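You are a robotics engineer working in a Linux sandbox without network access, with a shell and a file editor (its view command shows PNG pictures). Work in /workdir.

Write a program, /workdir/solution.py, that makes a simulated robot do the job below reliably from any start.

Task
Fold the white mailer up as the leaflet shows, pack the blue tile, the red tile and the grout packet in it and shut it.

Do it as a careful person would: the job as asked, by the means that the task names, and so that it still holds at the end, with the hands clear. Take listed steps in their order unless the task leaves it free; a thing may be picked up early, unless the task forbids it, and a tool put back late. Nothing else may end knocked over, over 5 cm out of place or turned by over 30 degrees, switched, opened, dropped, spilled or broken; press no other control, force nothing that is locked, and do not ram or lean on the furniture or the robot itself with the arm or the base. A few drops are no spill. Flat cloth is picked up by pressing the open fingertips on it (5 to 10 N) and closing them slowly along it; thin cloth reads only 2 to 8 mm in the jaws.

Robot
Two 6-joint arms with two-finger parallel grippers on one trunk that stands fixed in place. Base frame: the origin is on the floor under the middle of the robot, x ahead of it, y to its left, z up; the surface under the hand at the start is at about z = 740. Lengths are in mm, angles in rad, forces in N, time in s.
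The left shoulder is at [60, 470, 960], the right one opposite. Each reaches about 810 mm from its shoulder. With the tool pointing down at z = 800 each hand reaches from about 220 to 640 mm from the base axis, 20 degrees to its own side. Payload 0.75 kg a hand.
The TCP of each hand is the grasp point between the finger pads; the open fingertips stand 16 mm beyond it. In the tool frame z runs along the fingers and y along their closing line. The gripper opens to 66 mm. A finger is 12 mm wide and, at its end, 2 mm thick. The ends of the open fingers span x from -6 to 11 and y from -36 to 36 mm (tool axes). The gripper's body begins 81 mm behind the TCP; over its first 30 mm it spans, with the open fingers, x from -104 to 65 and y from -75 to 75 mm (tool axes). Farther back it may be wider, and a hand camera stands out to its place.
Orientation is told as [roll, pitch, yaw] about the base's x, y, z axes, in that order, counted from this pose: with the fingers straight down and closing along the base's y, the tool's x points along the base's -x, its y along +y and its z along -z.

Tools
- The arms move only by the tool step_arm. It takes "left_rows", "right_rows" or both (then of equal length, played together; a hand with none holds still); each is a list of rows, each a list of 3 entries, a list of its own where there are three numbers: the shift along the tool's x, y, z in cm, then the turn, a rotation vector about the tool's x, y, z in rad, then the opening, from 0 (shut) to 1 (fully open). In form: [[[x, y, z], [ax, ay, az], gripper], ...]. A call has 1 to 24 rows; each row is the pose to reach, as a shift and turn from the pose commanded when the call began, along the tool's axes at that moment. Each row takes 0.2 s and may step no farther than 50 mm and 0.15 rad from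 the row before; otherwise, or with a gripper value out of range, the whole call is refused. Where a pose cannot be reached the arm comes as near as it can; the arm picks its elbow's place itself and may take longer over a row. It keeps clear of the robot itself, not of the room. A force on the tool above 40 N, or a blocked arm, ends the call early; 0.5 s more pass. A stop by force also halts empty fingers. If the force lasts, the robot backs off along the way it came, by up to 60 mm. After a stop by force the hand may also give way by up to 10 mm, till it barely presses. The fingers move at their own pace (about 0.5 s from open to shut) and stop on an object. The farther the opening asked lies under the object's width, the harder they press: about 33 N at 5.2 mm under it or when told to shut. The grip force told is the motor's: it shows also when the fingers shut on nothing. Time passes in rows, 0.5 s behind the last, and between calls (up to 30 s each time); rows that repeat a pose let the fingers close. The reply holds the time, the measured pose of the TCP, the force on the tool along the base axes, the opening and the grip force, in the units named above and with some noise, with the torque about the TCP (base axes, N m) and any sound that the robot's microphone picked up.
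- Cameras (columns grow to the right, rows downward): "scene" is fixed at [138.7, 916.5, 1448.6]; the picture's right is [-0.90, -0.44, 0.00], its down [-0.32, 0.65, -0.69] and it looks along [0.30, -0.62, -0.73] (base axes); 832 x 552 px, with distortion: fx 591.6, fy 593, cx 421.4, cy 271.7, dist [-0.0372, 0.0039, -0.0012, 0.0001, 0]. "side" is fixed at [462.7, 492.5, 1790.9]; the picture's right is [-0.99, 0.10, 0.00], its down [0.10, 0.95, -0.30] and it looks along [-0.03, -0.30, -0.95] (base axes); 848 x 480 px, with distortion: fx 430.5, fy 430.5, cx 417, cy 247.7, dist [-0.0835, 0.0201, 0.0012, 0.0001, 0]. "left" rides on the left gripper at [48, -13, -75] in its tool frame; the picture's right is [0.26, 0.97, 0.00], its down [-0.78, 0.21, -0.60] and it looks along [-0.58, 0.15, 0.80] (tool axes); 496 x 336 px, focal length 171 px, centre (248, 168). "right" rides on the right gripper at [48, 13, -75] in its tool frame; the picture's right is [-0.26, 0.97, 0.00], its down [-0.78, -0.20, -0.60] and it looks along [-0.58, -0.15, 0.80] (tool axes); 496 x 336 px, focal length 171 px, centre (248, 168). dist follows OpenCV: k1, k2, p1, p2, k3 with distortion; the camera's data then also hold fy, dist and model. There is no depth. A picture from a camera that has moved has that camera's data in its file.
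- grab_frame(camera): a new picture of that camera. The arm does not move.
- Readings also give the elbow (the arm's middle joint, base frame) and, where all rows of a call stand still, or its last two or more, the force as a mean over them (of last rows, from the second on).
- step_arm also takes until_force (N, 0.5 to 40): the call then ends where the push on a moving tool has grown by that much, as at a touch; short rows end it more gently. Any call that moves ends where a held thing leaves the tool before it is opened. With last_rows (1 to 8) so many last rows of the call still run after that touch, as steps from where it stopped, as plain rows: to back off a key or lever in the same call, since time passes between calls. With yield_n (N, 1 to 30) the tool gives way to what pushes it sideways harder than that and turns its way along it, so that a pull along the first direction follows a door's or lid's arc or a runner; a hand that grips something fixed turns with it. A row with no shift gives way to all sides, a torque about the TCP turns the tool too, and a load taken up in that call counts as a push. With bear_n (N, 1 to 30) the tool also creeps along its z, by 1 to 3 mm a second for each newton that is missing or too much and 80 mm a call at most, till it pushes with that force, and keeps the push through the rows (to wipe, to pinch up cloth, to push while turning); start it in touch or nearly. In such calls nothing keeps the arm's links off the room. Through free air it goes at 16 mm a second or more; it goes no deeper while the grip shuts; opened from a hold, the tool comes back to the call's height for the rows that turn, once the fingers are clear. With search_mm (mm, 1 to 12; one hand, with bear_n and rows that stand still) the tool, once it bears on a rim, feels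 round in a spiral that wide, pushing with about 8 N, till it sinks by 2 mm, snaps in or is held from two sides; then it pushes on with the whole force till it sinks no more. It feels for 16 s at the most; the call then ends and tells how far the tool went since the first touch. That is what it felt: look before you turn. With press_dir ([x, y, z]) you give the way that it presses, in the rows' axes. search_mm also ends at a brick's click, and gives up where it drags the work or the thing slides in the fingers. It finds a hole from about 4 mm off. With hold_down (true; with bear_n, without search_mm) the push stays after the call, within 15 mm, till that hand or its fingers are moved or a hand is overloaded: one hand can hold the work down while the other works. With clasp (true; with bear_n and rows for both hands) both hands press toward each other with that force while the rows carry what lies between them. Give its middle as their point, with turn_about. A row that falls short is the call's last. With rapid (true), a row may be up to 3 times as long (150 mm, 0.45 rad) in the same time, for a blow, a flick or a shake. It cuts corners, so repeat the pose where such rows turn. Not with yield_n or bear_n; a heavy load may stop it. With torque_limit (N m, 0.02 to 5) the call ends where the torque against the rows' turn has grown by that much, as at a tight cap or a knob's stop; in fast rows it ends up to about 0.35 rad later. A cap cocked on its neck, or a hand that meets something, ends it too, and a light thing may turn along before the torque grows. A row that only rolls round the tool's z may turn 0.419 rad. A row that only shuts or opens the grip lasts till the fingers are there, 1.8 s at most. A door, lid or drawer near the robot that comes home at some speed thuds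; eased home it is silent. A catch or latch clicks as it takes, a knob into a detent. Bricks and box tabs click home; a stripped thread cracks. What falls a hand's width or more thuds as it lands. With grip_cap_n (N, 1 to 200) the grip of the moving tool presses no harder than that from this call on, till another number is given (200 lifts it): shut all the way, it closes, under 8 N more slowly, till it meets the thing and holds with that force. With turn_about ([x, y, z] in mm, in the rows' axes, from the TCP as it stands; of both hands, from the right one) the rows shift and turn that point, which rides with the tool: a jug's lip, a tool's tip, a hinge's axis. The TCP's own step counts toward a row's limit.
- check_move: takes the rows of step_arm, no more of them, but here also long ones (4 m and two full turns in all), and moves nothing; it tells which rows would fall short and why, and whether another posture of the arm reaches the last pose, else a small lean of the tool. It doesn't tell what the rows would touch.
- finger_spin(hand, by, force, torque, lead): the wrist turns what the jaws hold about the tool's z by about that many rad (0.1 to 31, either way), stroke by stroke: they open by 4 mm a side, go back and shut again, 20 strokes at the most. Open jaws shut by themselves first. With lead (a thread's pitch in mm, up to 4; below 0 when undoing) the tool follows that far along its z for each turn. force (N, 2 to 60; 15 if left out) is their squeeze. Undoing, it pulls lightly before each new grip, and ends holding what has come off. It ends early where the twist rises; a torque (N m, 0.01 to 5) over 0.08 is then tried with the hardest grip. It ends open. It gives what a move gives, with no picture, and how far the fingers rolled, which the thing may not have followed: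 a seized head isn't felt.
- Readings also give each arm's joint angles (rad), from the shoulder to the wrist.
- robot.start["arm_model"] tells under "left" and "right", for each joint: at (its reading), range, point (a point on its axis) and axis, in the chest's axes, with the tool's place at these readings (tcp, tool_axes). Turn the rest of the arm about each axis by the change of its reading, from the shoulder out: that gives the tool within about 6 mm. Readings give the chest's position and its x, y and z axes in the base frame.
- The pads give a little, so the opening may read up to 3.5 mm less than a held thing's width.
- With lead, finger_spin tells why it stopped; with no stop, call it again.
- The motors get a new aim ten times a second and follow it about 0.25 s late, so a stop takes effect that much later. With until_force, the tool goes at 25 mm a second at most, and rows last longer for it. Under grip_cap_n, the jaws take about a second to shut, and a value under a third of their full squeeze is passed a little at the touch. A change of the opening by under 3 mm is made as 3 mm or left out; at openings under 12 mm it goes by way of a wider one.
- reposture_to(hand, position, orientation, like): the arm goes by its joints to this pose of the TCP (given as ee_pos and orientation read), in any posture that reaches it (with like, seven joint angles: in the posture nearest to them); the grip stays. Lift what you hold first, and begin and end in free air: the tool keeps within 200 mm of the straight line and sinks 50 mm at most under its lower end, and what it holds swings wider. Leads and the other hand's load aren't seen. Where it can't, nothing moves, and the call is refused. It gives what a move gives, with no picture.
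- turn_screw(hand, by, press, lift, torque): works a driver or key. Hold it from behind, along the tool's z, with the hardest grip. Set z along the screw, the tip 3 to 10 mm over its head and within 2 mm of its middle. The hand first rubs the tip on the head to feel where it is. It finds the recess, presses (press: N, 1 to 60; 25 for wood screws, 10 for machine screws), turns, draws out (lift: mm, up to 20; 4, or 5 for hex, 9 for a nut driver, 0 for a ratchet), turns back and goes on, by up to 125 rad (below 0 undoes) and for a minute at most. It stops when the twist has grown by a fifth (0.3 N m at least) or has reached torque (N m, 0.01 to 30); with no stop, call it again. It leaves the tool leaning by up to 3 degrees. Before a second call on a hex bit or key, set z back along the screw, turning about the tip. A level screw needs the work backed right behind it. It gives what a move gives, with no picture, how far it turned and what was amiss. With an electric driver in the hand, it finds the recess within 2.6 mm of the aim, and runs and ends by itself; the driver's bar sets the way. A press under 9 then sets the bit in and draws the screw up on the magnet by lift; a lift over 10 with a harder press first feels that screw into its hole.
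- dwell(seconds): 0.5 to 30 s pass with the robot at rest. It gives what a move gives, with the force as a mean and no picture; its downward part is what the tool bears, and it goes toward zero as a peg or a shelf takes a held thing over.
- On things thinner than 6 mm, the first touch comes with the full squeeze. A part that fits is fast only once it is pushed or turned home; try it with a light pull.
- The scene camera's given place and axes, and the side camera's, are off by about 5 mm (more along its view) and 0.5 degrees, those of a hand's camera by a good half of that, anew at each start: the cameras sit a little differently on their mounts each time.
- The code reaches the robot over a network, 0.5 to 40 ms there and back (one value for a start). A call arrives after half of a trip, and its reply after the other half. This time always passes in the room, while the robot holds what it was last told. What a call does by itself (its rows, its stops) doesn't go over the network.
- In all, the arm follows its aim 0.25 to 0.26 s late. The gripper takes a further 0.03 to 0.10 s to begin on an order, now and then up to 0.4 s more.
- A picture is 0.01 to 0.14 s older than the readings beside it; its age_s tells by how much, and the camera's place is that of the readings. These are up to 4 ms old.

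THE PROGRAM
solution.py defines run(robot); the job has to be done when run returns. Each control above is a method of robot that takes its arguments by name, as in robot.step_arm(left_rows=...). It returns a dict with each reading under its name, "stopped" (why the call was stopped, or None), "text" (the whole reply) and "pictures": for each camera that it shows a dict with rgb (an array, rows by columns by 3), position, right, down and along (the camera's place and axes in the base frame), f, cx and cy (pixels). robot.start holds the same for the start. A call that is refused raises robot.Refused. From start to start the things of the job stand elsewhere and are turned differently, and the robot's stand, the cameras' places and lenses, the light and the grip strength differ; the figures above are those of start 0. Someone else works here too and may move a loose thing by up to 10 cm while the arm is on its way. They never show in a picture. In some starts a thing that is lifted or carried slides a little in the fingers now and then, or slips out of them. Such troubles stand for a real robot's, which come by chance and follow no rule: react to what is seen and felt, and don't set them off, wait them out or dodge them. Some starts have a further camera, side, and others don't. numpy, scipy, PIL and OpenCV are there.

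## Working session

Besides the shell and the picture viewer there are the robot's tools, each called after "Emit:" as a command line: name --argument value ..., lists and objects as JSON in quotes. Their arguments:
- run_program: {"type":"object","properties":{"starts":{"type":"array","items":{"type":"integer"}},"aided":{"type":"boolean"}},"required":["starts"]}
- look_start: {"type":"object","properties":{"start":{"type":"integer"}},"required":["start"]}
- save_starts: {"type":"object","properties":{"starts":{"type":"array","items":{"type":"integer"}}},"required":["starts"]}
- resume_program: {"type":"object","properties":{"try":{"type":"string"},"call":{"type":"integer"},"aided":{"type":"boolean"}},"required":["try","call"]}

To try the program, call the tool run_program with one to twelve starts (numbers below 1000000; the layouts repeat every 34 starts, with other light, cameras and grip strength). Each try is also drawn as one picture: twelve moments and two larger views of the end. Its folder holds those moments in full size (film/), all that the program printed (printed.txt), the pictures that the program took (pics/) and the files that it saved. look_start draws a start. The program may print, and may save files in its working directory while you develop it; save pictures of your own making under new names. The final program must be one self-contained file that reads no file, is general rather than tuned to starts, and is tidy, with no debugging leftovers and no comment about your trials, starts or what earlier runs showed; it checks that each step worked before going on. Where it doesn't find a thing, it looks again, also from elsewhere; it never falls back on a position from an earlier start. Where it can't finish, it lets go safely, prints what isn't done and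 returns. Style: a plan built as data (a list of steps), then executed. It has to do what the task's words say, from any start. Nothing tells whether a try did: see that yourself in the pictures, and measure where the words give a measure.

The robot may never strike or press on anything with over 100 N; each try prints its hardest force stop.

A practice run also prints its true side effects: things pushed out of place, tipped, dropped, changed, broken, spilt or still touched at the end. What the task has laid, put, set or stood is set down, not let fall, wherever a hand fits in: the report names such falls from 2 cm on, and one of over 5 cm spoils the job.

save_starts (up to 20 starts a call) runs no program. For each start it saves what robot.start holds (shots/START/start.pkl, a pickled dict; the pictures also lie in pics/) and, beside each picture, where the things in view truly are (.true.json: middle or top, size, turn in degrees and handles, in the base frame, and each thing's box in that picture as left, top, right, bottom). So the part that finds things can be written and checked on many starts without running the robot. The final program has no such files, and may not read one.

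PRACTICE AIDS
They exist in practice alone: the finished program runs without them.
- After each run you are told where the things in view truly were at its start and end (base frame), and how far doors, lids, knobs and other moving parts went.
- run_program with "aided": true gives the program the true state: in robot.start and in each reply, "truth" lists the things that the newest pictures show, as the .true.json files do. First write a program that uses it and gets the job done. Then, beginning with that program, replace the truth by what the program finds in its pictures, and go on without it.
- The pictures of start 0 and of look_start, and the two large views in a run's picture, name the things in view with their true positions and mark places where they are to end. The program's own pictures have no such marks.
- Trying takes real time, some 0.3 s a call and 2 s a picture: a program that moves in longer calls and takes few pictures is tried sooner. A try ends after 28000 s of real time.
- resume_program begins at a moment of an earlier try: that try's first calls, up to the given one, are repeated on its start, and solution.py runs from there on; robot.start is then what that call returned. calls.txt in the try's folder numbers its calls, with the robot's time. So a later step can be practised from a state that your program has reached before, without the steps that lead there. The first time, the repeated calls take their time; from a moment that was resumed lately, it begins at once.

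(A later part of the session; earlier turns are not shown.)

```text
start 8015: the program ran to its end; ended at 879 s after 530 calls; force stops 0; side effects: none; picture: runs/087_start8015/film.png
truly, at the start (base frame, mm): white mailer middle [303.0, 216.0, 741.0], turned -123.0 degrees; blue tile middle [360.0, -114.0, 757.0], turned -131.0 degrees; white mailer inside top [306.0, 214.0, 742.0], turned -123.0 degrees; red tile middle [422.0, -173.0, 757.0], turned -131.0 degrees; grout packet middle [484.0, -231.0, 758.0], turned -136.0 degrees; sample board middle [422.0, -173.0, 744.0], turned -133.0 degrees; white mailer right back ear middle [316.0, 64.0, 741.0], turned to 0.0 degrees (shut 90.0, open 0.0); white mailer back wall middle [383.0, 165.0, 741.0], turned to -0.0 degrees (shut 90.0, open 0.0); white mailer right lid wing middle [401.0, 18.0, 741.0], turned to 0.0 degrees (shut 90.0, open 0.0); white mailer right outer wall middle [232.0, 107.0, 741.0], turned to 0.0 degrees (shut 90.0, open 0.0); white mailer right wall top middle [213.0, 76.0, 741.0], turned to 0.0 degrees (shut 90.0, open 0.0); white mailer lid middle [461.0, 114.0, 741.0], turned to 0.0 degrees (shut 90.0, open 0.0); white mailer right inner wall middle [193.0, 46.0, 741.0], turned to 0.0 degrees (shut 90.0, open 0.0); white mailer right front ear middle [159.0, 165.0, 741.0], turned to -0.0 degrees (shut 90.0, open 0.0); white mailer front wall middle [223.0, 267.0, 741.0], turned to 0.0 degrees (shut 90.0, open 0.0); white mailer left back ear middle [446.0, 267.0, 741.0], turned to 0.0 degrees (shut 90.0, open 0.0)
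truly, at the end (base frame, mm): white mailer left wall top middle [353.0, 358.0, 809.0], turned to 88.1 degrees (shut 90.0, open 0.0); white mailer left outer wall middle [353.0, 361.0, 775.0], turned to 89.6 degrees (shut 90.0, open 0.0); white mailer left lid wing middle [353.0, 353.0, 781.0], turned to 88.4 degrees (shut 90.0, open 0.0); white mailer left inner wall middle [353.0, 356.0, 776.0], turned to 92.0 degrees (shut 90.0, open 0.0); sample board middle [422.0, -173.0, 744.0], turned -133.0 degrees; white mailer lid middle [355.0, 265.0, 807.0], turned to 90.8 degrees (shut 90.0, open 0.0); white mailer front wall middle [294.0, 263.0, 775.0], turned to 89.2 degrees (shut 90.0, open 0.0); white mailer tuck flap middle [296.0, 263.0, 774.0], turned to 88.8 degrees (shut 90.0, open 0.0); white mailer back wall middle [416.0, 266.0, 775.0], turned to 91.1 degrees (shut 90.0, open 0.0); white mailer right wall top middle [357.0, 171.0, 809.0], turned to 87.2 degrees (shut 90.0, open 0.0); white mailer right inner wall middle [357.0, 174.0, 776.0], turned to 92.5 degrees (shut 90.0, open 0.0)
truly, parts that move: white mailer right back ear turns from 90 (shut) to 0 (open) degrees: 0 at the start, 0 to 144.9 on the way, 89.6 at the end; white mailer back wall turns from 90 (shut) to 0 (open) degrees: -0 at the start, -0 to 91.8 on the way, 91.1 at the end; white mailer right lid wing turns from 90 (shut) to 0 (open) degrees: 0 at the start, 0 to 93.2 on the way, 88.8 at the end; white mailer right outer wall turns from 90 (shut) to 0 (open) degrees: 0 at the start, -1.2 to 90.3 on the way, 89.6 at the end; white mailer right wall top turns from 90 (shut) to 0 (open) degrees: 0 at the start, -0.4 to 100.3 on the way, 87.2 at the end; white mailer lid turns from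 90 (shut) to 0 (open) degrees: 0 at the start, -80.9 to 90.9 on the way, 90.8 at the end; white mailer right inner wall turns from 90 (shut) to 0 (open) degrees: 0 at the start, 0 to 107.2 on the way, 92.5 at the end; white mailer right front ear turns from 90 (shut) to 0 (open) degrees: -0 at the start, -0 to 145.4 on the way, 89.5 at the end

start 8016: the program ran to its end; ended at 941 s after 572 calls; force stops 0; side effects: none; picture: runs/087_start8016/film.png
truly, at the start (base frame, mm): white mailer middle [383.0, 390.0, 741.0], turned -58.0 degrees; blue tile middle [418.0, -134.0, 757.0], turned 0.0 degrees; white mailer inside top [386.0, 392.0, 742.0], turned -58.0 degrees; red tile middle [420.0, -49.0, 757.0], turned 0.0 degrees; grout packet middle [422.0, 36.0, 758.0], turned -5.0 degrees; sample board middle [420.0, -49.0, 744.0], turned -2.0 degrees; white mailer front wall middle [303.0, 339.0, 741.0], turned to 0.0 degrees (shut 90.0, open 0.0); white mailer right front ear middle [368.0, 238.0, 741.0], turned to -0.0 degrees (shut 90.0, open 0.0); white mailer right outer wall middle [452.0, 280.0, 741.0], turned to 0.0 degrees (shut 90.0, open 0.0); white mailer right wall top middle [472.0, 249.0, 741.0], turned to 0.0 degrees (shut 90.0, open 0.0); white mailer right inner wall middle [491.0, 219.0, 741.0], turned to 0.0 degrees (shut 90.0, open 0.0); white mailer back wall middle [463.0, 441.0, 741.0], turned to -0.0 degrees (shut 90.0, open 0.0); white mailer right back ear middle [526.0, 338.0, 741.0], turned to 0.0 degrees (shut 90.0, open 0.0); white mailer left front ear middle [239.0, 442.0, 741.0], turned to -0.0 degrees (shut 90.0, open 0.0); white mailer left outer wall middle [313.0, 500.0, 741.0], turned to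 -0.0 degrees (shut 90.0, open 0.0); white mailer left wall top middle [294.0, 530.0, 741.0], turned to 0.0 degrees (shut 90.0, open 0.0)
truly, at the end (base frame, mm): white mailer left wall top middle [359.0, 357.0, 809.0], turned to 88.3 degrees (shut 90.0, open 0.0); white mailer left outer wall middle [359.0, 360.0, 775.0], turned to 89.6 degrees (shut 90.0, open 0.0); white mailer left lid wing middle [358.0, 352.0, 781.0], turned to 88.4 degrees (shut 90.0, open 0.0); white mailer left inner wall middle [359.0, 355.0, 776.0], turned to 91.8 degrees (shut 90.0, open 0.0); white mailer lid middle [355.0, 264.0, 807.0], turned to 90.8 degrees (shut 90.0, open 0.0); white mailer front wall middle [293.0, 266.0, 775.0], turned to 89.2 degrees (shut 90.0, open 0.0); white mailer tuck flap middle [295.0, 266.0, 774.0], turned to 88.8 degrees (shut 90.0, open 0.0); white mailer back wall middle [415.0, 261.0, 775.0], turned to 91.1 degrees (shut 90.0, open 0.0); sample board middle [420.0, -52.0, 744.0], turned -2.0 degrees; white mailer right wall top middle [351.0, 170.0, 809.0], turned to 88.0 degrees (shut 90.0, open 0.0); white mailer right inner wall middle [351.0, 173.0, 776.0], turned to 91.4 degrees (shut 90.0, open 0.0); white mailer right outer wall middle [351.0, 168.0, 775.0], turned to 89.6 degrees (shut 90.0, open 0.0)
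truly, parts that move: white mailer front wall turns from 90 (shut) to 0 (open) degrees: 0 at the start, 0 to 91.7 on the way, 89.2 at the end; white mailer right front ear turns from 90 (shut) to 0 (open) degrees: -0 at the start, -0 to 144.2 on the way, 89.5 at the end; white mailer right outer wall turns from 90 (shut) to 0 (open) degrees: 0 at the start, -2.5 to 90.3 on the way, 89.6 at the end; white mailer right wall top turns from 90 (shut) to 0 (open) degrees: 0 at the start, -0.2 to 100.6 on the way, 88 at the end; white mailer right inner wall turns from 90 (shut) to 0 (open) degrees: 0 at the start, 0 to 101.3 on the way, 91.4 at the end; white mailer back wall turns from 90 (shut) to 0 (open) degrees: -0 at the start, -0.1 to 91.8 on the way, 91.1 at the end; white mailer right back ear turns from 90 (shut) to 0 (open) degrees: 0 at the start, 0 to 144.5 on the way, 89.5 at the end; white mailer left front ear turns from 90 (shut) to 0 (open) degrees: -0 at the start, -0 to 144.9 on the way, 89.6 at the end

start 8017: the program ran to its end; ended at 994 s after 593 calls; force stops 0; side effects: none; picture: runs/087_start8017/film.png
truly, at the start (base frame, mm): white mailer middle [323.0, 251.0, 741.0], turned -85.0 degrees; blue tile middle [422.0, -109.0, 757.0], turned -128.0 degrees; white mailer inside top [327.0, 252.0, 742.0], turned -85.0 degrees; red tile middle [487.0, -163.0, 757.0], turned -128.0 degrees; grout packet middle [552.0, -218.0, 758.0], turned -133.0 degrees; white mailer right back ear middle [428.0, 140.0, 741.0], turned to 0.0 degrees (shut 90.0, open 0.0); white mailer right outer wall middle [335.0, 122.0, 741.0], turned to 0.0 degrees (shut 90.0, open 0.0); white mailer right wall top middle [339.0, 86.0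, 741.0], turned to 0.0 degrees (shut 90.0, open 0.0); white mailer back wall middle [418.0, 260.0, 741.0], turned to -0.0 degrees (shut 90.0, open 0.0); white mailer right inner wall middle [342.0, 50.0, 741.0], turned to 0.0 degrees (shut 90.0, open 0.0); white mailer right lid wing middle [523.0, 157.0, 741.0], turned to 0.0 degrees (shut 90.0, open 0.0); white mailer right front ear middle [242.0, 122.0, 741.0], turned to -0.0 degrees (shut 90.0, open 0.0); white mailer lid middle [511.0, 269.0, 741.0], turned to 0.0 degrees (shut 90.0, open 0.0); white mailer front wall middle [229.0, 242.0, 741.0], turned to 0.0 degrees (shut 90.0, open 0.0); white mailer left back ear middle [404.0, 380.0, 741.0], turned to 0.0 degrees (shut 90.0, open 0.0); white mailer left outer wall middle [311.0, 381.0, 741.0], turned to -0.0 degrees (shut 90.0, open 0.0)
truly, at the end (base frame, mm): white mailer left wall top middle [357.0, 359.0, 809.0], turned to 87.4 degrees (shut 90.0, open 0.0); white mailer left outer wall middle [357.0, 361.0, 775.0], turned to 89.6 degrees (shut 90.0, open 0.0); white mailer left lid wing middle [357.0, 354.0, 781.0], turned to 88.5 degrees (shut 90.0, open 0.0); white mailer left inner wall middle [357.0, 357.0, 776.0], turned to 92.6 degrees (shut 90.0, open 0.0); white mailer lid middle [358.0, 265.0, 807.0], turned to 90.9 degrees (shut 90.0, open 0.0); white mailer front wall middle [297.0, 265.0, 775.0], turned to 89.3 degrees (shut 90.0, open 0.0); white mailer tuck flap middle [299.0, 265.0, 774.0], turned to 88.7 degrees (shut 90.0, open 0.0); sample board middle [487.0, -163.0, 744.0], turned -130.0 degrees; white mailer back wall middle [419.0, 266.0, 775.0], turned to 91.0 degrees (shut 90.0, open 0.0); white mailer right wall top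 middle [360.0, 172.0, 809.0], turned to 87.3 degrees (shut 90.0, open 0.0); white mailer right inner wall middle [360.0, 175.0, 776.0], turned to 92.1 degrees (shut 90.0, open 0.0)
truly, parts that move: white mailer right back ear turns from 90 (shut) to 0 (open) degrees: 0 at the start, 0 to 143.2 on the way, 89.5 at the end; white mailer right outer wall turns from 90 (shut) to 0 (open) degrees: 0 at the start, -1.4 to 90.3 on the way, 89.6 at the end; white mailer right wall top turns from 90 (shut) to 0 (open) degrees: 0 at the start, -0.3 to 100.7 on the way, 87.3 at the end; white mailer back wall turns from 90 (shut) to 0 (open) degrees: -0 at the start, -0.3 to 91.7 on the way, 91 at the end; white mailer right inner wall turns from 90 (shut) to 0 (open) degrees: 0 at the start, 0 to 103.4 on the way, 92.1 at the end; white mailer right lid wing turns from 90 (shut) to 0 (open) degrees: 0 at the start, 0 to 93 on the way, 89.2 at the end; white mailer right front ear turns from 90 (shut) to 0 (open) degrees: -0 at the start, -0 to 144.7 on the way, 89.5 at the end; white mailer lid turns from 90 (shut) to 0 (open) degrees: 0 at the start, -78.5 to 91 on the way, 90.9 at the end
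Could not crease the right front ear: the right front ear does not stand
Could not pack the grout packet: stopped in row 7 (left hand): the held thing left the tool; the commanded pose is now the measured one

start 8018: the program ran to its end; ended at 880 s after 526 calls; force stops 0; side effects: none; picture: runs/087_start8018/film.png
truly, at the start (base frame, mm): white mailer middle [334.0, 290.0, 741.0], turned -88.0 degrees; blue tile middle [521.0, -64.0, 757.0], turned 117.0 degrees; white mailer inside top [338.0, 290.0, 742.0], turned -88.0 degrees; red tile middle [444.0, -100.0, 757.0], turned 117.0 degrees; grout packet middle [366.0, -135.0, 758.0], turned 112.0 degrees; white mailer back wall middle [429.0, 293.0, 741.0], turned to -0.0 degrees (shut 90.0, open 0.0); white mailer lid middle [523.0, 296.0, 741.0], turned to 0.0 degrees (shut 90.0, open 0.0); white mailer left lid wing middle [520.0, 410.0, 741.0], turned to 0.0 degrees (shut 90.0, open 0.0); sample board middle [444.0, -100.0, 744.0], turned 115.0 degrees; white mailer left back ear middle [423.0, 414.0, 741.0], turned to 0.0 degrees (shut 90.0, open 0.0); white mailer right inner wall middle [341.0, 88.0, 741.0], turned to 0.0 degrees (shut 90.0, open 0.0); white mailer tuck flap middle [613.0, 300.0, 741.0], turned to -0.0 degrees (shut 90.0, open 0.0); white mailer right lid wing middle [528.0, 183.0, 741.0], turned to 0.0 degrees (shut 90.0, open 0.0); white mailer right back ear middle [432.0, 172.0, 741.0], turned to 0.0 degrees (shut 90.0, open 0.0); white mailer right wall top middle [340.0, 123.0, 741.0], turned to 0.0 degrees (shut 90.0, open 0.0); white mailer left outer wall middle [329.0, 420.0, 741.0], turned to -0.0 degrees (shut 90.0, open 0.0)
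truly, at the end (base frame, mm): white mailer left wall top middle [379.0, 359.0, 809.0], turned to 88.7 degrees (shut 90.0, open 0.0); white mailer left outer wall middle [379.0, 361.0, 775.0], turned to 89.6 degrees (shut 90.0, open 0.0); white mailer left lid wing middle [378.0, 353.0, 781.0], turned to 88.6 degrees (shut 90.0, open 0.0); white mailer left inner wall middle [379.0, 356.0, 776.0], turned to 91.2 degrees (shut 90.0, open 0.0); white mailer lid middle [373.0, 265.0, 807.0], turned to 90.8 degrees (shut 90.0, open 0.0); white mailer front wall middle [312.0, 269.0, 775.0], turned to 89.2 degrees (shut 90.0, open 0.0); white mailer tuck flap middle [314.0, 269.0, 774.0], turned to 88.8 degrees (shut 90.0, open 0.0); sample board middle [444.0, -100.0, 744.0], turned 115.0 degrees; white mailer back wall middle [434.0, 261.0, 775.0], turned to 91.1 degrees (shut 90.0, open 0.0); white mailer right wall top middle [368.0, 172.0, 809.0], turned to 86.9 degrees (shut 90.0, open 0.0); white mailer right lid wing middle [367.0, 177.0, 781.0], turned to 89.2 degrees (shut 90.0, open 0.0); white mailer right outer wall middle [368.0, 169.0, 775.0], turned to 89.6 degrees (shut 90.0, open 0.0)
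truly, parts that move: white mailer back wall turns from 90 (shut) to 0 (open) degrees: -0 at the start, -0.4 to 91.1 on the way, 91.1 at the end; white mailer lid turns from 90 (shut) to 0 (open) degrees: 0 at the start, -78.3 to 90.9 on the way, 90.8 at the end; white mailer left lid wing turns from 90 (shut) to 0 (open) degrees: 0 at the start, 0 to 92.4 on the way, 88.6 at the end; white mailer left back ear turns from 90 (shut) to 0 (open) degrees: 0 at the start, 0 to 144 on the way, 89.6 at the end; white mailer right inner wall turns from 90 (shut) to 0 (open) degrees: 0 at the start, 0 to 106.7 on the way, 92.5 at the end; white mailer tuck flap turns from 90 (shut) to 0 (open) degrees: -0 at the start, -0 to 111.7 on the way, 88.8 at the end; white mailer right lid wing turns from 90 (shut) to 0 (open) degrees: 0 at the start, 0 to 93.2 on the way, 89.2 at the end; white mailer right back ear turns from 90 (shut) to 0 (open) degrees: 0 at the start, 0 to 145.9 on the way, 89.5 at the end

start 8019: the program ran to its end; ended at 846 s after 522 calls; force stops 0; side effects: none; picture: runs/087_start8019/film.png
truly, at the start (base frame, mm): white mailer middle [328.0, 202.0, 741.0], turned -94.0 degrees; blue tile middle [567.0, -191.0, 757.0], turned 59.0 degrees; white mailer inside top [332.0, 202.0, 742.0], turned -94.0 degrees; red tile middle [496.0, -144.0, 757.0], turned 59.0 degrees; grout packet middle [425.0, -97.0, 758.0], turned 54.0 degrees; white mailer right inner wall middle [312.0, 1.0, 741.0], turned to 0.0 degrees (shut 90.0, open 0.0); sample board middle [496.0, -144.0, 744.0], turned 57.0 degrees; white mailer right wall top middle [315.0, 37.0, 741.0], turned to 0.0 degrees (shut 90.0, open 0.0); white mailer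 right outer wall middle [318.0, 73.0, 741.0], turned to 0.0 degrees (shut 90.0, open 0.0); white mailer right back ear middle [412.0, 75.0, 741.0], turned to 0.0 degrees (shut 90.0, open 0.0); white mailer right front ear middle [225.0, 89.0, 741.0], turned to -0.0 degrees (shut 90.0, open 0.0); white mailer back wall middle [423.0, 195.0, 741.0], turned to -0.0 degrees (shut 90.0, open 0.0); white mailer front wall middle [234.0, 210.0, 741.0], turned to 0.0 degrees (shut 90.0, open 0.0); white mailer right lid wing middle [509.0, 75.0, 741.0], turned to 0.0 degrees (shut 90.0, open 0.0); white mailer left outer wall middle [338.0, 332.0, 741.0], turned to -0.0 degrees (shut 90.0, open 0.0); white mailer lid middle [516.0, 188.0, 741.0], turned to 0.0 degrees (shut 90.0, open 0.0)
truly, at the end (base frame, mm): white mailer left wall top middle [357.0, 359.0, 809.0], turned to 88.4 degrees (shut 90.0, open 0.0); white mailer left outer wall middle [357.0, 361.0, 775.0], turned to 89.6 degrees (shut 90.0, open 0.0); white mailer left lid wing middle [357.0, 354.0, 781.0], turned to 88.4 degrees (shut 90.0, open 0.0); white mailer left inner wall middle [357.0, 357.0, 776.0], turned to 91.8 degrees (shut 90.0, open 0.0); white mailer lid middle [360.0, 265.0, 807.0], turned to 90.8 degrees (shut 90.0, open 0.0); white mailer front wall middle [299.0, 264.0, 775.0], turned to 89.2 degrees (shut 90.0, open 0.0); white mailer tuck flap middle [301.0, 264.0, 774.0], turned to 88.8 degrees (shut 90.0, open 0.0); white mailer back wall middle [420.0, 267.0, 775.0], turned to 91.1 degrees (shut 90.0, open 0.0); sample board middle [496.0, -144.0, 744.0], turned 57.0 degrees; white mailer right wall top middle [363.0, 172.0, 809.0], turned to 87.1 degrees (shut 90.0, open 0.0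); white mailer right inner wall middle [363.0, 175.0, 776.0], turned to 92.4 degrees (shut 90.0, open 0.0)
truly, parts that move: white mailer right inner wall turns from 90 (shut) to 0 (open) degrees: 0 at the start, 0 to 110.8 on the way, 92.4 at the end; white mailer right wall top turns from 90 (shut) to 0 (open) degrees: 0 at the start, -0.3 to 101.8 on the way, 87.1 at the end; white mailer right outer wall turns from 90 (shut) to 0 (open) degrees: 0 at the start, -2.4 to 90.3 on the way, 89.6 at the end; white mailer right back ear turns from 90 (shut) to 0 (open) degrees: 0 at the start, 0 to 143.8 on the way, 89.5 at the end; white mailer right front ear turns from 90 (shut) to 0 (open) degrees: -0 at the start, -0 to 145.5 on the way, 89.5 at the end; white mailer back wall turns from 90 (shut) to 0 (open) degrees: -0 at the start, -0.4 to 91.2 on the way, 91.1 at the end; white mailer front wall turns from 90 (shut) to 0 (open) degrees: 0 at the start, -0.3 to 91.7 on the way, 89.2 at the end; white mailer right lid wing turns from 90 (shut) to 0 (open) degrees: 0 at the start, -0.1 to 95.7 on the way, 89 at the end

start 8020: the program ran to its end; ended at 931 s after 579 calls; force stops 0; side effects: none; picture: runs/087_start8020/film.png
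truly, at the start (base frame, mm): white mailer middle [357.0, 188.0, 741.0], turned -62.0 degrees; blue tile middle [426.0, -144.0, 757.0], turned -153.0 degrees; white mailer inside top [361.0, 190.0, 742.0], turned -62.0 degrees; red tile middle [461.0, -221.0, 757.0], turned -153.0 degrees; grout packet middle [497.0, -298.0, 758.0], turned -158.0 degrees; white mailer back wall middle [441.0, 233.0, 741.0], turned to -0.0 degrees (shut 90.0, open 0.0); white mailer front wall middle [274.0, 144.0, 741.0], turned to 0.0 degrees (shut 90.0, open 0.0); white mailer right outer wall middle [418.0, 73.0, 741.0], turned to 0.0 degrees (shut 90.0, open 0.0); white mailer right back ear middle [496.0, 125.0, 741.0], turned to 0.0 degrees (shut 90.0, open 0.0); white mailer right front ear middle [331.0, 38.0, 741.0], turned to -0.0 degrees (shut 90.0, open 0.0); white mailer left outer wall middle [296.0, 303.0, 741.0], turned to -0.0 degrees (shut 90.0, open 0.0); sample board middle [461.0, -221.0, 744.0], turned -155.0 degrees; white mailer right wall top middle [435.0, 41.0, 741.0], turned to 0.0 degrees (shut 90.0, open 0.0); white mailer left back ear middle [383.0, 338.0, 741.0], turned to 0.0 degrees (shut 90.0, open 0.0); white mailer left front ear middle [218.0, 251.0, 741.0], turned to -0.0 degrees (shut 90.0, open 0.0); white mailer lid middle [524.0, 276.0, 741.0], turned to 0.0 degrees (shut 90.0, open 0.0)
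truly, at the end (base frame, mm): white mailer left wall top middle [358.0, 366.0, 809.0], turned to 88.2 degrees (shut 90.0, open 0.0); white mailer left outer wall middle [357.0, 368.0, 775.0], turned to 89.6 degrees (shut 90.0, open 0.0); white mailer left lid wing middle [357.0, 360.0, 781.0], turned to 88.4 degrees (shut 90.0, open 0.0); white mailer left inner wall middle [358.0, 363.0, 776.0], turned to 91.9 degrees (shut 90.0, open 0.0); sample board middle [461.0, -221.0, 744.0], turned -155.0 degrees; white mailer lid middle [358.0, 272.0, 807.0], turned to 90.8 degrees (shut 90.0, open 0.0); white mailer front wall middle [297.0, 271.0, 775.0], turned to 89.2 degrees (shut 90.0, open 0.0); white mailer back wall middle [419.0, 272.0, 775.0], turned to 91.1 degrees (shut 90.0, open 0.0); white mailer right wall top middle [359.0, 178.0, 809.0], turned to 89.2 degrees (shut 90.0, open 0.0); white mailer right lid wing middle [359.0, 184.0, 781.0], turned to 89.2 degrees (shut 90.0, open 0.0); white mailer right inner wall middle [359.0, 181.0, 776.0], turned to 90.2 degrees (shut 90.0, open 0.0); white mailer right outer wall middle [359.0, 176.0, 775.0], turned to 89.6 degrees (shut 90.0, open 0.0)
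truly, parts that move: white mailer back wall turns from 90 (shut) to 0 (open) degrees: -0 at the start, -0.1 to 91.1 on the way, 91.1 at the end; white mailer front wall turns from 90 (shut) to 0 (open) degrees: 0 at the start, 0 to 91.7 on the way, 89.2 at the end; white mailer right outer wall turns from 90 (shut) to 0 (open) degrees: 0 at the start, -2.7 to 90.3 on the way, 89.6 at the end; white mailer right back ear turns from 90 (shut) to 0 (open) degrees: 0 at the start, 0 to 144.2 on the way, 89.5 at the end; white mailer right front ear turns from 90 (shut) to 0 (open) degrees: -0 at the start, -0 to 145.9 on the way, 89.5 at the end; white mailer left outer wall turns from 90 (shut) to 0 (open) degrees: -0 at the start, -0 to 103.3 on the way, 89.6 at the end; white mailer right wall top turns from 90 (shut) to 0 (open) degrees: 0 at the start, -0.3 to 91 on the way, 89.2 at the end; white mailer left back ear turns from 90 (shut) to 0 (open) degrees: 0 at the start, 0 to 144.2 on the way, 89.6 at the end
Could not press the lid shut: it did not come out as it should
Could not fold the wings in: the left hand has no room to work

start 8021: the program ran to its end; ended at 799 s after 443 calls; force stops 0; side effects: none; picture: runs/087_start8021/film.png
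truly, at the start (base frame, mm): white mailer middle [334.0, 155.0, 741.0], turned -123.0 degrees; blue tile middle [629.0, -143.0, 758.0], turned 62.0 degrees; white mailer inside top [338.0, 153.0, 742.0], turned -123.0 degrees; red tile middle [556.0, -100.0, 759.0], turned 62.0 degrees; grout packet middle [482.0, -57.0, 760.0], turned 57.0 degrees; white mailer left outer wall middle [405.0, 265.0, 741.0], turned to -0.1 degrees (shut 90.0, open 0.0); white mailer back wall middle [414.0, 104.0, 741.0], turned to 0.0 degrees (shut 90.0, open 0.0); white mailer left wall top middle [425.0, 295.0, 741.0], turned to 0.0 degrees (shut 90.0, open 0.0); white mailer left back ear middle [478.0, 206.0, 741.0], turned to -0.0 degrees (shut 90.0, open 0.0); white mailer front wall middle [255.0, 207.0, 741.0], turned to 0.0 degrees (shut 90.0, open 0.0); white mailer left front ear middle [321.0, 308.0, 741.0], turned to -0.0 degrees (shut 90.0, open 0.0); white mailer left inner wall middle [444.0, 325.0, 741.0], turned to 0.0 degrees (shut 90.0, open 0.0); white mailer right lid wing middle [433.0, -43.0, 741.0], turned to -0.0 degrees (shut 90.0, open 0.0); white mailer right outer wall middle [264.0, 46.0, 741.0], turned to 0.1 degrees (shut 90.0, open 0.0); white mailer right back ear middle [347.0, 3.0, 741.0], turned to 0.1 degrees (shut 90.0, open 0.0); white mailer lid middle [493.0, 53.0, 741.0], turned to -0.0 degrees (shut 90.0, open 0.0)
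truly, at the end (base frame, mm): white mailer middle [372.0, 266.0, 741.0], turned -94.0 degrees; blue tile middle [628.0, -143.0, 757.0], turned 62.0 degrees; white mailer inside top [376.0, 265.0, 742.0], turned -94.0 degrees; red tile middle [555.0, -100.0, 757.0], turned 62.0 degrees; grout packet middle [482.0, -57.0, 758.0], turned 57.0 degrees; white mailer left wall top middle [377.0, 359.0, 809.0], turned to 89.2 degrees (shut 90.0, open 0.0); white mailer left lid wing middle [483.0, 372.0, 854.0], turned to 0.3 degrees (shut 90.0, open 0.0); white mailer left outer wall middle [378.0, 362.0, 775.0], turned to 89.6 degrees (shut 90.0, open 0.0); white mailer left inner wall middle [377.0, 357.0, 776.0], turned to 91.0 degrees (shut 90.0, open 0.0); white mailer left back ear middle [412.0, 357.0, 774.0], turned to 89.5 degrees (shut 90.0, open 0.0); white mailer front wall middle [310.0, 270.0, 775.0], turned to 88.6 degrees (shut 90.0, open 0.0); white mailer lid middle [475.0, 259.0, 853.0], turned to -40.0 degrees (shut 90.0, open 0.0); white mailer back wall middle [434.0, 262.0, 775.0], turned to 88.0 degrees (shut 90.0, open 0.0); white mailer tuck flap middle [535.0, 256.0, 921.0], turned to 0.5 degrees (shut 90.0, open 0.0); sample board middle [555.0, -100.0, 744.0], turned 60.0 degrees; white mailer right front ear middle [331.0, 173.0, 774.0], turned to 86.4 degrees (shut 90.0, open 0.0)
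truly, parts that move: white mailer left outer wall turns from 90 (shut) to 0 (open) degrees: -0.1 at the start, -0.1 to 128.8 on the way, 89.6 at the end; white mailer back wall turns from 90 (shut) to 0 (open) degrees: 0 at the start, -0.6 to 91.4 on the way, 88 at the end; white mailer left wall top turns from 90 (shut) to 0 (open) degrees: 0 at the start, -0.8 to 103.2 on the way, 89.2 at the end; white mailer left back ear turns from 90 (shut) to 0 (open) degrees: -0 at the start, -0 to 145 on the way, 89.5 at the end; white mailer front wall turns from 90 (shut) to 0 (open) degrees: 0 at the start, 0 to 91.7 on the way, 88.6 at the end; white mailer left front ear turns from 90 (shut) to 0 (open) degrees: -0 at the start, -0 to 145.1 on the way, 89.5 at the end; white mailer left inner wall turns from 90 (shut) to 0 (open) degrees: 0 at the start, -0.1 to 113.9 on the way, 91 at the end; white mailer right lid wing turns from 90 (shut) to 0 (open) degrees: -0 at the start, -0 to 0.5 on the way, 0.4 at the end
Could not roll in the right side: the right side did not swing over
Could not roll in the right side: the left hand has no room to work
Could not roll in the right side: the right side did not swing over
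Could not roll in the right side: the right side did not swing over
Could not roll in the right side: the right side did not swing over
Not done: roll in the right side; set the box straight; pack the blue tile; pack the red tile; pack the grout packet; set the packed box straight; fold the wings in; tuck the flap in; press the lid shut

start 8022: the program ran to its end; ended at 869 s after 534 calls; force stops 0; side effects: none; picture: runs/087_start8022/film.png
truly, at the start (base frame, mm): white mailer middle [385.0, 296.0, 741.0], turned -96.0 degrees; blue tile middle [348.0, -29.0, 757.0], turned -162.0 degrees; white mailer inside top [389.0, 295.0, 742.0], turned -96.0 degrees; red tile middle [372.0, -111.0, 757.0], turned -162.0 degrees; grout packet middle [395.0, -192.0, 758.0], turned -167.0 degrees; sample board middle [372.0, -111.0, 744.0], turned -164.0 degrees; white mailer front wall middle [291.0, 305.0, 741.0], turned to 0.0 degrees (shut 90.0, open 0.0); white mailer left front ear middle [304.0, 425.0, 741.0], turned to -0.0 degrees (shut 90.0, open 0.0); white mailer right front ear middle [280.0, 185.0, 741.0], turned to -0.0 degrees (shut 90.0, open 0.0); white mailer left outer wall middle [398.0, 425.0, 741.0], turned to -0.0 degrees (shut 90.0, open 0.0); white mailer right inner wall middle [365.0, 95.0, 741.0], turned to 0.0 degrees (shut 90.0, open 0.0); white mailer right outer wall middle [372.0, 166.0, 741.0], turned to 0.0 degrees (shut 90.0, open 0.0); white mailer back wall middle [480.0, 286.0, 741.0], turned to -0.0 degrees (shut 90.0, open 0.0); white mailer left wall top middle [402.0, 461.0, 741.0], turned to 0.0 degrees (shut 90.0, open 0.0); white mailer right wall top middle [369.0, 130.0, 741.0], turned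 to 0.0 degrees (shut 90.0, open 0.0); white mailer left back ear middle [490.0, 407.0, 741.0], turned to 0.0 degrees (shut 90.0, open 0.0)
truly, at the end (base frame, mm): white mailer left wall top middle [367.0, 362.0, 809.0], turned to 89.9 degrees (shut 90.0, open 0.0); white mailer left outer wall middle [367.0, 365.0, 775.0], turned to 89.6 degrees (shut 90.0, open 0.0); white mailer left lid wing middle [367.0, 357.0, 781.0], turned to 88.4 degrees (shut 90.0, open 0.0); white mailer left inner wall middle [367.0, 360.0, 776.0], turned to 90.2 degrees (shut 90.0, open 0.0); sample board middle [372.0, -111.0, 744.0], turned -164.0 degrees; white mailer lid middle [367.0, 269.0, 807.0], turned to 90.8 degrees (shut 90.0, open 0.0); white mailer front wall middle [306.0, 269.0, 775.0], turned to 89.2 degrees (shut 90.0, open 0.0); white mailer tuck flap middle [308.0, 269.0, 774.0], turned to 88.8 degrees (shut 90.0, open 0.0); white mailer back wall middle [428.0, 269.0, 775.0], turned to 91.1 degrees (shut 90.0, open 0.0); white mailer right wall top middle [367.0, 175.0, 809.0], turned to 87.4 degrees (shut 90.0, open 0.0); white mailer right inner wall middle [367.0, 178.0, 776.0], turned to 92.3 degrees (shut 90.0, open 0.0); white mailer right outer wall middle [367.0, 173.0, 775.0], turned to 89.6 degrees (shut 90.0, open 0.0)
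truly, parts that move: white mailer front wall turns from 90 (shut) to 0 (open) degrees: 0 at the start, -0.1 to 91.7 on the way, 89.2 at the end; white mailer left front ear turns from 90 (shut) to 0 (open) degrees: -0 at the start, -0 to 145 on the way, 89.6 at the end; white mailer right front ear turns from 90 (shut) to 0 (open) degrees: -0 at the start, -0 to 144.2 on the way, 89.5 at the end; white mailer left outer wall turns from 90 (shut) to 0 (open) degrees: -0 at the start, -0.1 to 108.9 on the way, 89.6 at the end; white mailer right inner wall turns from 90 (shut) to 0 (open) degrees: 0 at the start, 0 to 104.9 on the way, 92.3 at the end; white mailer right outer wall turns from 90 (shut) to 0 (open) degrees: 0 at the start, -2.7 to 90.3 on the way, 89.6 at the end; white mailer back wall turns from 90 (shut) to 0 (open) degrees: -0 at the start, -0 to 91.1 on the way, 91.1 at the end; white mailer left wall top turns from 90 (shut) to 0 (open) degrees: 0 at the start, -0.1 to 103.2 on the way, 89.9 at the end

start 8023: the program ran to its end; ended at 1017 s after 564 calls; force stops 0; side effects: none; picture: runs/087_start8023/film.png
truly, at the start (base frame, mm): white mailer middle [386.0, 282.0, 741.0], turned -58.0 degrees; blue tile middle [364.0, -165.0, 757.0], turned -49.0 degrees; white mailer inside top [389.0, 284.0, 742.0], turned -58.0 degrees; red tile middle [429.0, -111.0, 757.0], turned -49.0 degrees; grout packet middle [495.0, -57.0, 758.0], turned -54.0 degrees; sample board middle [429.0, -111.0, 744.0], turned -51.0 degrees; white mailer front wall middle [305.0, 232.0, 741.0], turned to 0.0 degrees (shut 90.0, open 0.0); white mailer right outer wall middle [454.0, 172.0, 741.0], turned to 0.0 degrees (shut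 90.0, open 0.0); white mailer right front ear middle [370.0, 130.0, 741.0], turned to -0.0 degrees (shut 90.0, open 0.0); white mailer right wall top middle [473.0, 141.0, 741.0], turned to 0.0 degrees (shut 90.0, open 0.0); white mailer back wall middle [466.0, 332.0, 741.0], turned to -0.0 degrees (shut 90.0, open 0.0); white mailer right back ear middle [528.0, 229.0, 741.0], turned to 0.0 degrees (shut 90.0, open 0.0); white mailer right inner wall middle [492.0, 110.0, 741.0], turned to 0.0 degrees (shut 90.0, open 0.0); white mailer left outer wall middle [317.0, 393.0, 741.0], turned to -0.0 degrees (shut 90.0, open 0.0); white mailer left front ear middle [243.0, 336.0, 741.0], turned to -0.0 degrees (shut 90.0, open 0.0); white mailer left back ear middle [402.0, 434.0, 741.0], turned to 0.0 degrees (shut 90.0, open 0.0)
truly, at the end (base frame, mm): white mailer middle [367.0, 269.0, 741.0], turned -97.0 degrees; blue tile middle [364.0, -165.0, 757.0], turned -49.0 degrees; white mailer inside top [371.0, 269.0, 742.0], turned -97.0 degrees; red tile middle [429.0, -111.0, 757.0], turned -49.0 degrees; grout packet middle [495.0, -57.0, 758.0], turned -54.0 degrees; white mailer left wall top middle [379.0, 362.0, 809.0], turned to 88.4 degrees (shut 90.0, open 0.0); white mailer left outer wall middle [379.0, 364.0, 775.0], turned to 89.6 degrees (shut 90.0, open 0.0); white mailer left lid wing middle [481.0, 369.0, 856.0], turned to 0.4 degrees (shut 90.0, open 0.0); white mailer left inner wall middle [378.0, 360.0, 776.0], turned to 91.5 degrees (shut 90.0, open 0.0); white mailer front wall middle [307.0, 277.0, 775.0], turned to 90.2 degrees (shut 90.0, open 0.0); sample board middle [429.0, -111.0, 744.0], turned -51.0 degrees; white mailer lid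 middle [466.0, 256.0, 855.0], turned to -38.6 degrees (shut 90.0, open 0.0); white mailer back wall middle [428.0, 261.0, 775.0], turned to 89.3 degrees (shut 90.0, open 0.0); white mailer tuck flap middle [523.0, 249.0, 926.0], turned to -0.0 degrees (shut 90.0, open 0.0); white mailer right front ear middle [320.0, 173.0, 773.0], turned to 74.5 degrees (shut 90.0, open 0.0); white mailer right back ear middle [389.0, 165.0, 774.0], turned to 74.5 degrees (shut 90.0, open 0.0)
truly, parts that move: white mailer front wall turns from 90 (shut) to 0 (open) degrees: 0 at the start, -0.1 to 91.7 on the way, 90.2 at the end; white mailer right outer wall turns from 90 (shut) to 0 (open) degrees: 0 at the start, -3.2 to 90.3 on the way, 6.1 at the end; white mailer right front ear turns from 90 (shut) to 0 (open) degrees: -0 at the start, -0 to 145.8 on the way, 74.5 at the end; white mailer right wall top turns from 90 (shut) to 0 (open) degrees: 0 at the start, -0.3 to 88.8 on the way, 16.4 at the end; white mailer back wall turns from 90 (shut) to 0 (open) degrees: -0 at the start, -0.1 to 91.3 on the way, 89.3 at the end; white mailer right back ear turns from 90 (shut) to 0 (open) degrees: 0 at the start, 0 to 145.9 on the way, 74.5 at the end; white mailer right inner wall turns from 90 (shut) to 0 (open) degrees: 0 at the start, 0 to 123.6 on the way, 65.5 at the end; white mailer left outer wall turns from 90 (shut) to 0 (open) degrees: -0 at the start, -0 to 115 on the way, 89.6 at the end
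Could not roll in the right side: the mailer does not look as it should
Could not roll in the right side: the right side did not swing over
Could not roll in the right side: the right side did not swing over
Could not roll in the right side: the right side did not swing over
Could not roll in the right side: the right side is not between the fingers
Not done: roll in the right side; set the box straight; pack the blue tile; pack the red tile; pack the grout packet; set the packed box straight; fold the wings in; tuck the flap in; press the lid shut
```

```bash
cd /workdir; cat dev/parts/e_sides.py
```

```text
# ------------------------------------------------------------ rolled sides

INNER_HINGE, INNER_EDGE = 168.7, 235.0
FINGER_END = 2.3
# A hold on a side: which finger is below, its spot on the blank, the hand's yaw and tilt, and how far the wall goes.
Hold = namedtuple("Hold", "spin u v yaw tilt most")
LEFT_HOLDS = [Hold(spin, 205, 0, yaw, 50, most) for most, yaw, spin in product((128, 121, 114), (0, -15, -25), (-1, 1))]
RIGHT_HOLDS = [Hold(1, 194, -33, yaw, tilt, 90) for yaw in (16, 12, 20, 24, 8, 28, 4) for tilt in (50, 56, 62)]


def curled(side, outer, top):
    """The angles of one side's three creases, from its outer wall's and the two upper ones' together."""
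    return {side + " outer": outer, side + " rim": top / 2, side + " inner": top / 2}


def side_angles(job, side):
    return job.angle(side + " outer"), job.angle(side + " rim") + job.angle(side + " inner")


def side_panels(side):
    return [name for name in NAMES if side in name and "wing" not in name] + ["floor"]


def on_side(job, side, way, outer, top, opening=0.0, tilt=None):
    """The pose and opening with the lower fingertip on the outer face of a side's inner wall."""
    (spin, u, v, yaw, *_), s = way, SIDES[side]
    tilt = 90 - outer - top if tilt is None else tilt
    lie = turn(-s * (90 - tilt) * DEG * V)
    beneath = CARD / 2 + FINGER_END * max(np.sin((outer + top + tilt - 180) * DEG), 0)
    tip = place(job.local(side + " inner", curled(side, outer, top)), [s * u, v, -beneath])
    return job.at(tip, lie @ (compass(yaw) * [-s, 1, 1]), spin * lie[:, 2], pad(max(opening, CARD), -spin)), opening


def under_side(job, side, way, u, w, opening):
    """The pose with the lower fingertip at a place beside or under a side's edge."""
    tool, spot = on_side(job, side, way, 0, 90 - way.tilt)[0], place(job.belief.base(), [SIDES[side] * u, way[2], w])
    return pose(None, spot - place(tool, pad(opening, -way[0]))) @ tool


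def reach_side(job, side, options, keys, opening, w):
    return job.approach(side, options, lambda way: [
        (under_side(job, side, way, *spot, opening), {}) for spot in ((255, w + 22), (240, w))] + [
        (on_side(job, side, way, *key)[0], curled(side, *key[:2])) for key in keys(way)],
        opening, side_panels(side), enough=8 if side == "left" else 20)


def grip_side(job, side, way, outer, opening):
    """With a finger under a side's edge, lifts it a little and grips its inner wall by the faces."""
    rig, top = job.rig, 90 - way.tilt - outer
    rig.move(side, [on_side(job, side, way, outer, top, opening)], speed=8)
    note(job, "under", side, side)
    rig.move(side, [on_side(job, side, way, outer, top, narrower) for narrower in steps(opening, 14, 10)]
             + [(on_side(job, side, way, outer, top)[0], 14)])
    rig.grip(side, 0)
    note(job, "grip", side)
    job.expect(curled(side, outer, top))


def left_swing(way):
    """The outer wall's and the upper creases' angles as the left side is swung over and let back."""
    return [(12, 28), (28, 12), (way.most, 20), (sprung_back(way.most) - 4, 8)]


def crease_left_side(job):
    """Swings the left side over once, so that it rests steeply enough to shove the ears in."""
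    rig = job.rig
    tip_flap(job, "left inner", INNER_EDGE - INNER_HINGE, (0, -10, 10), 30)
    way = reach_side(job, "left", LEFT_HOLDS, lambda way: np.linspace(*left_swing(way)[1:3], 6), 40, 3)
    keys = left_swing(way)
    rig.move("left", under_side(job, "left", way, 245, 3.3, 40), speed=8, rest=1)
    rig.settle("left")
    rig.move("left", [under_side(job, "left", way, *spot, 40) for spot in ((230, 3.3), (215, 10))], speed=5)
    grip_side(job, "left", way, keys[0][0], 40)
    rig.move("left", [on_side(job, "left", way, *key) for key in between(keys, 6)])
    rig.grip("left", 24)
    job.back_off("left", 45)
    job.expect(curled("left", *keys[-1]))
    job.look(measure=["left outer", "left inner"])


def left_side_creased(job):
    return bent(job, "left outer", 42) or walls_held(job)


def astride(job, side, way, outer, top, tilt, spare=0.0, clear=0.0):
    """The pose and opening with one fingertip on a side's inner wall and the other behind its outer wall."""
    (spin, v, lean), s = way, SIDES[side]
    edge = place(job.local(side + " inner", curled(side, outer, top)), [s * INNER_EDGE, v, -CARD / 2 - clear])
    lie = max(outer + top, 114 - tilt) * DEG
    tip = edge - 22 * np.array([s * np.cos(lie), 0, np.sin(lie)])
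    thick = FINGER_END * (outer + top < 180 - tilt)
    across = HALF_LENGTH + np.interp(top, [150, 170], [3.5, CARD / 2]) - s * tip[0]
    opening = np.clip(spare + across / np.cos(tilt * DEG) - thick, 0, OPEN)
    pointing = turn(lean * DEG * U) @ slant(tilt, -s * U)
    return job.at(tip, pointing, spin * U, pad(opening + 2 * thick, -s * spin)), opening


def seat_side(job, side, way):
    """Squeezes a side's inner wall against the outer one and works it down; tells whether its tabs clicked."""
    rig, clicks = job.rig, job.rig.clicks

    def rocked(tilt):
        tool = astride(job, side, way, 90, 180, tilt)[0]
        return pose(None, place(rig.tool("left"), TIP) - place(tool, TIP)) @ tool

    squeezed = False
    with suppress(Failure):
        rig.move("left", [astride(job, side, way, 90, *key)[0] for key in ((166, -6), (169, -2), (174, 3), (180, 6))],
                 0, rest=2)
        squeezed = True
    for attempt in range(3):
        if attempt or not squeezed:
            rig.grip("left", 13, grip_cap_n=200)
            rig.move("left", astride(job, side, way, 90, 180, 6)[0], rest=1)
            rig.grip("left", 0)
        note(job, "squeezed", cam="left")
        if rig.arms["left"].width < 3:
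            raise Failure(f"the {side} side is not between the fingers")
        with suppress(Failure):
            rig.move("left", upright := rocked(-5), 0, 4)
            note(job, "rocked", cam="left")
            if rig.clicks < clicks + 2:
                rig.move("left", raised(upright, -7), 0, 3, rest=2, push=-15 * W, grip_cap_n=8)
                note(job, "seated", cam="left")
                rig.move("left", rig.tool("left"), 0)
        if rig.clicks >= clicks + 2:
            return True
    return False


def lock_side(job, side, way, keys):
    """Rolls a side's inner wall down and seats its tabs in the floor; unseated, it would spring half way back."""
    job.expect(curled(side, sprung_back(104), 2 * sprung_back(86)))
    job.rig.move("left", [astride(job, side, way, *key) for key in between(keys, 8)])
    note(job, "rolled", cam="left")
    clicked = seat_side(job, side, way)
    job.rig.grip("left", 30, grip_cap_n=200)
    job.back_off("left", 85)
    job.expect(curled(side, 90, 180) | {f"{side} {end} ear": 90 for end in ENDS}, 1)
    job.expect(UPRIGHT, 3)
    job.look(measure=[side + " inner"] if clicked else 2 * [side + " outer", side + " inner"])
    if sum(side_angles(job, side)) < 255:
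        raise Failure(f"the {side} side does not stay rolled in")
    job.expect(curled(side, 90, 180), 1)
    job.locked.add(side)


def behind_left_wall(job, way, outer):
    """The pose with the open hand's lower finger behind the left outer wall."""
    spin, v, lean = way
    return job.at(place(job.local("left outer", {"left outer": outer}), [-152, v, -CARD]),
                  turn(lean * DEG * U) @ slant(58, U), spin * U, pad(OPEN, -spin))


def roll_left_side(job):
    """The right fingers spread the walls a little, for the left hand to roll the left side in between them."""
    first = np.minimum(side_angles(job, "left"), (90, 163))
    shoves = steps(first[0] - 14, 90, 8) if first[1] > 45 else []
    keys = [(outer, top, np.interp(outer + top, [60, 94, 138, 180, 225, 253], [50, 46, 45, 27, 6, -6]), 0)
            for outer, top in np.maximum(first, [(0, 0), (70, 24), (88, 50), (90, 90), (90, 135), (90, 163)])]
    keys = keys[3:] if len(shoves) else keys

    def lead_in(way):
        """A side that is curled already is first shoved upright by its outer wall."""
        return [behind_left_wall(job, way, outer) for outer in shoves] or [astride(job, "left", way, *keys[0], 20)[0]]

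    job.rig.grip("right", OPEN - 1.7, push={"right": -EAR_PRESS * W})
    options = list(product((1, -1), (0, -15), (0, 12, 24)))
    way = job.approach("left", options, lambda way: [(tool, {}) for tool in lead_in(way)] + [
        (astride(job, "left", way, *key)[0], curled("left", *key[:2])) for key in keys],
        OPEN if len(shoves) else astride(job, "left", options[0], *keys[0])[1], side_panels("left"))
    job.rig.move("left", lead_in(way)[1:] + [astride(job, "left", way, *keys[0])], speed=10)
    lock_side(job, "left", way, keys)


def leave_ears(job):
    rig = job.rig
    for push in (8, 4, 0):
        rig.move("right", rig.aimed("right"), push=-push * W)
    rig.move("right", raised(rig.aimed("right"), 8), speed=2)
    job.back_off("right", 10, 20)
    job.back_off("right", 60, 25)
    job.expect(dict.fromkeys(RIGHT_EARS, 75))
    job.expect(UPRIGHT, 3)
    job.look(measure=RIGHT_EARS)


def on_left_wall(job, way, w=20.0, tipped=0.0):
    """The pose in which the left hand grips the rolled left side from above, with the box tipped up on that side."""
    spin, lean = way
    tip = turn(-tipped * DEG * V)
    return job.at(tip @ [2.5, 0, w] - HALF_LENGTH * U, tip @ slant(lean, V), spin * tip @ U)


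def grip_left_wall(job):
    way = job.approach("left", product((-1, 1), (9, 12, 5, 18, 24)), lambda way: [
        (on_left_wall(job, way, *key), {}) for key in ((90, 0), (20, 0), (20, 12))], 30, side_panels("left"), enough=12)
    job.rig.move("left", on_left_wall(job, way), speed=15, rest=1)
    job.rig.grip("left", 0)
    return partial(on_left_wall, job, way, 20)


def right_swing(way):
    """Outer wall's angle, upper creases' angle, opening and hand's tilt, as a finger swings the right side over."""
    tilt = way.tilt
    return [(10, 20, OPEN, tilt), (50, 8, OPEN, tilt), (74, 12, OPEN, tilt), (88, 42, OPEN, tilt),
            (90, 66, 40, tilt), (90, 148 - tilt, 0, tilt)]


def take_right_side(job):
    """Tips the box by its left wall, for the right hand to get a finger under the right side."""
    rig, tipping = job.rig, grip_left_wall(job)
    job.ways["right"] = way = reach_side(job, "right", RIGHT_HOLDS, right_swing, OPEN, 20)
    rig.move("left", tipping(12), speed=3)
    note(job, "tilted", "left", "right")
    rig.move("right", [under_side(job, "right", way, u, 20, OPEN) for u in (248, 224)], speed=10)
    rig.move("left", tipping(0), speed=3)
    grip_side(job, "right", way, 8, OPEN)
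    rig.grip("left", 30)
    job.back_off("left", 70)
    job.look("left", "right", measure=["right inner"])
    if slope_of(job, "right inner") < 15:
        raise Failure("the right hand has not got the right side")


def raise_right_side(job):
    """Drags the right ears in with the left hand while the right one swings the outer wall up past them."""
    rig, hold = job.rig, job.ways["right"]
    way = job.approach("left", product((-55, -48), (10, 18, 3)), lambda way: [
        (on_ears(job, way, 0, *key)[0], {}) for key in ((30, 0), (0, 0), (0, 16))], 62, side_panels("right"))
    rig.move("left", [on_ears(job, way)], speed=8)
    rig.move("left", [on_ears(job, way)], push=-10 * W)
    rig.move("left", [on_ears(job, way, inward=16)], speed=4, push=-10 * W)
    note(job, "ears", "left", "left")
    keys = [(8, 82 - hold.tilt, 0), (10, 20, OPEN), (50, 8, OPEN), (72, 8, OPEN), (42, 4, OPEN)]
    for pair in zip(keys, keys[1:]):
        rig.move("right", [on_side(job, "right", hold, *key, hold.tilt) for key in between(pair, 8)])
        note(job, str(pair[1]), "right")
    rig.move("left", [on_ears(job, way, 0, 35, 16)], speed=12)
    job.expect(curled("right", *keys[-1][:2]) | dict.fromkeys(RIGHT_EARS, 88))
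    job.look("left", "right", measure=["right outer"])


def swing_right_side(job):
    """Pins the floor with the left hand while the right one swings the right side up and over."""
    rig, (outer, top) = job.rig, side_angles(job, "right")

    def tool(way, w):
        spin, v = way
        return job.at([-48, v, w], -W, spin * V)

    def keys(hold):
        return [(outer, top, OPEN, hold.tilt)] + [(max(a, outer), max(b, top), *rest)
                                                 for a, b, *rest in right_swing(hold)[1:]]

    if "right" not in job.ways:
        job.ways["right"] = job.approach("right", RIGHT_HOLDS, lambda way: [
            (on_side(job, "right", way, *keys(way)[0])[0] @ pose(None, [0, -8, -55]), {})] + [
            (on_side(job, "right", way, *key)[0], {}) for key in keys(way)], OPEN, side_panels("right"))
    way = job.approach("left", product((-1, 1), (-12, -22)), lambda way: [
        (tool(way, w), curled("right", 90, bend)) for w, bend in ((90, 0), (2, 60), (2, 90))], 0, ["floor"])
    rig.move("left", tool(way, 2), speed=20)
    rig.move("left", tool(way, 2), push=-7 * W)
    note(job, "pinned")
    hold = job.ways["right"]
    rig.move("right", [on_side(job, "right", hold, *key) for key in between(keys(hold), 8)])
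    note(job, "over", "right", "left")
    job.back_off("left", 85)
    job.expect(curled("right", *keys(hold)[-1][:2]) | dict.fromkeys(RIGHT_EARS, 90))
    job.look("left", "right", measure=["right outer", "right inner"])
    if min(side_angles(job, "right")) < 65:
        raise Failure("the right side did not swing over")


def roll_right_side(job):
    """The left hand takes the right side over from the right hand, and rolls it in."""
    rig, (outer, top) = job.rig, side_angles(job, "right")
    keys = [(outer, top + 10, -36, 20), (outer, top + 12, 14, 20), (90, 118, 14, 0), (90, 135, 6, 0), (90, 163, -6, 0)]
    way = job.approach("left", product((-1, 1), (18, 10, 26, 32), (12, 6, 0)), lambda way: [
        (astride(job, "right", way, *keys[0], 12)[0] @ pose(None, -20 * W), {})] + [
        (astride(job, "right", way, *key)[0], {}) for key in keys], OPEN, side_panels("right"), 2)
    rig.move("left", [astride(job, "right", way, *keys[0])], speed=8)
    note(job, "taken", "left", "left")
    job.back_off("right", 0, 8)
    job.back_off("right", 190)
    rig.move("left", [astride(job, "right", way, *key) for key in between(keys[:2], 7)])
    note(job, "astride", "left", "left")
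    lock_side(job, "right", way, keys[1:])
    job.work_place, job.tippy = BOX_PLACE, False
```

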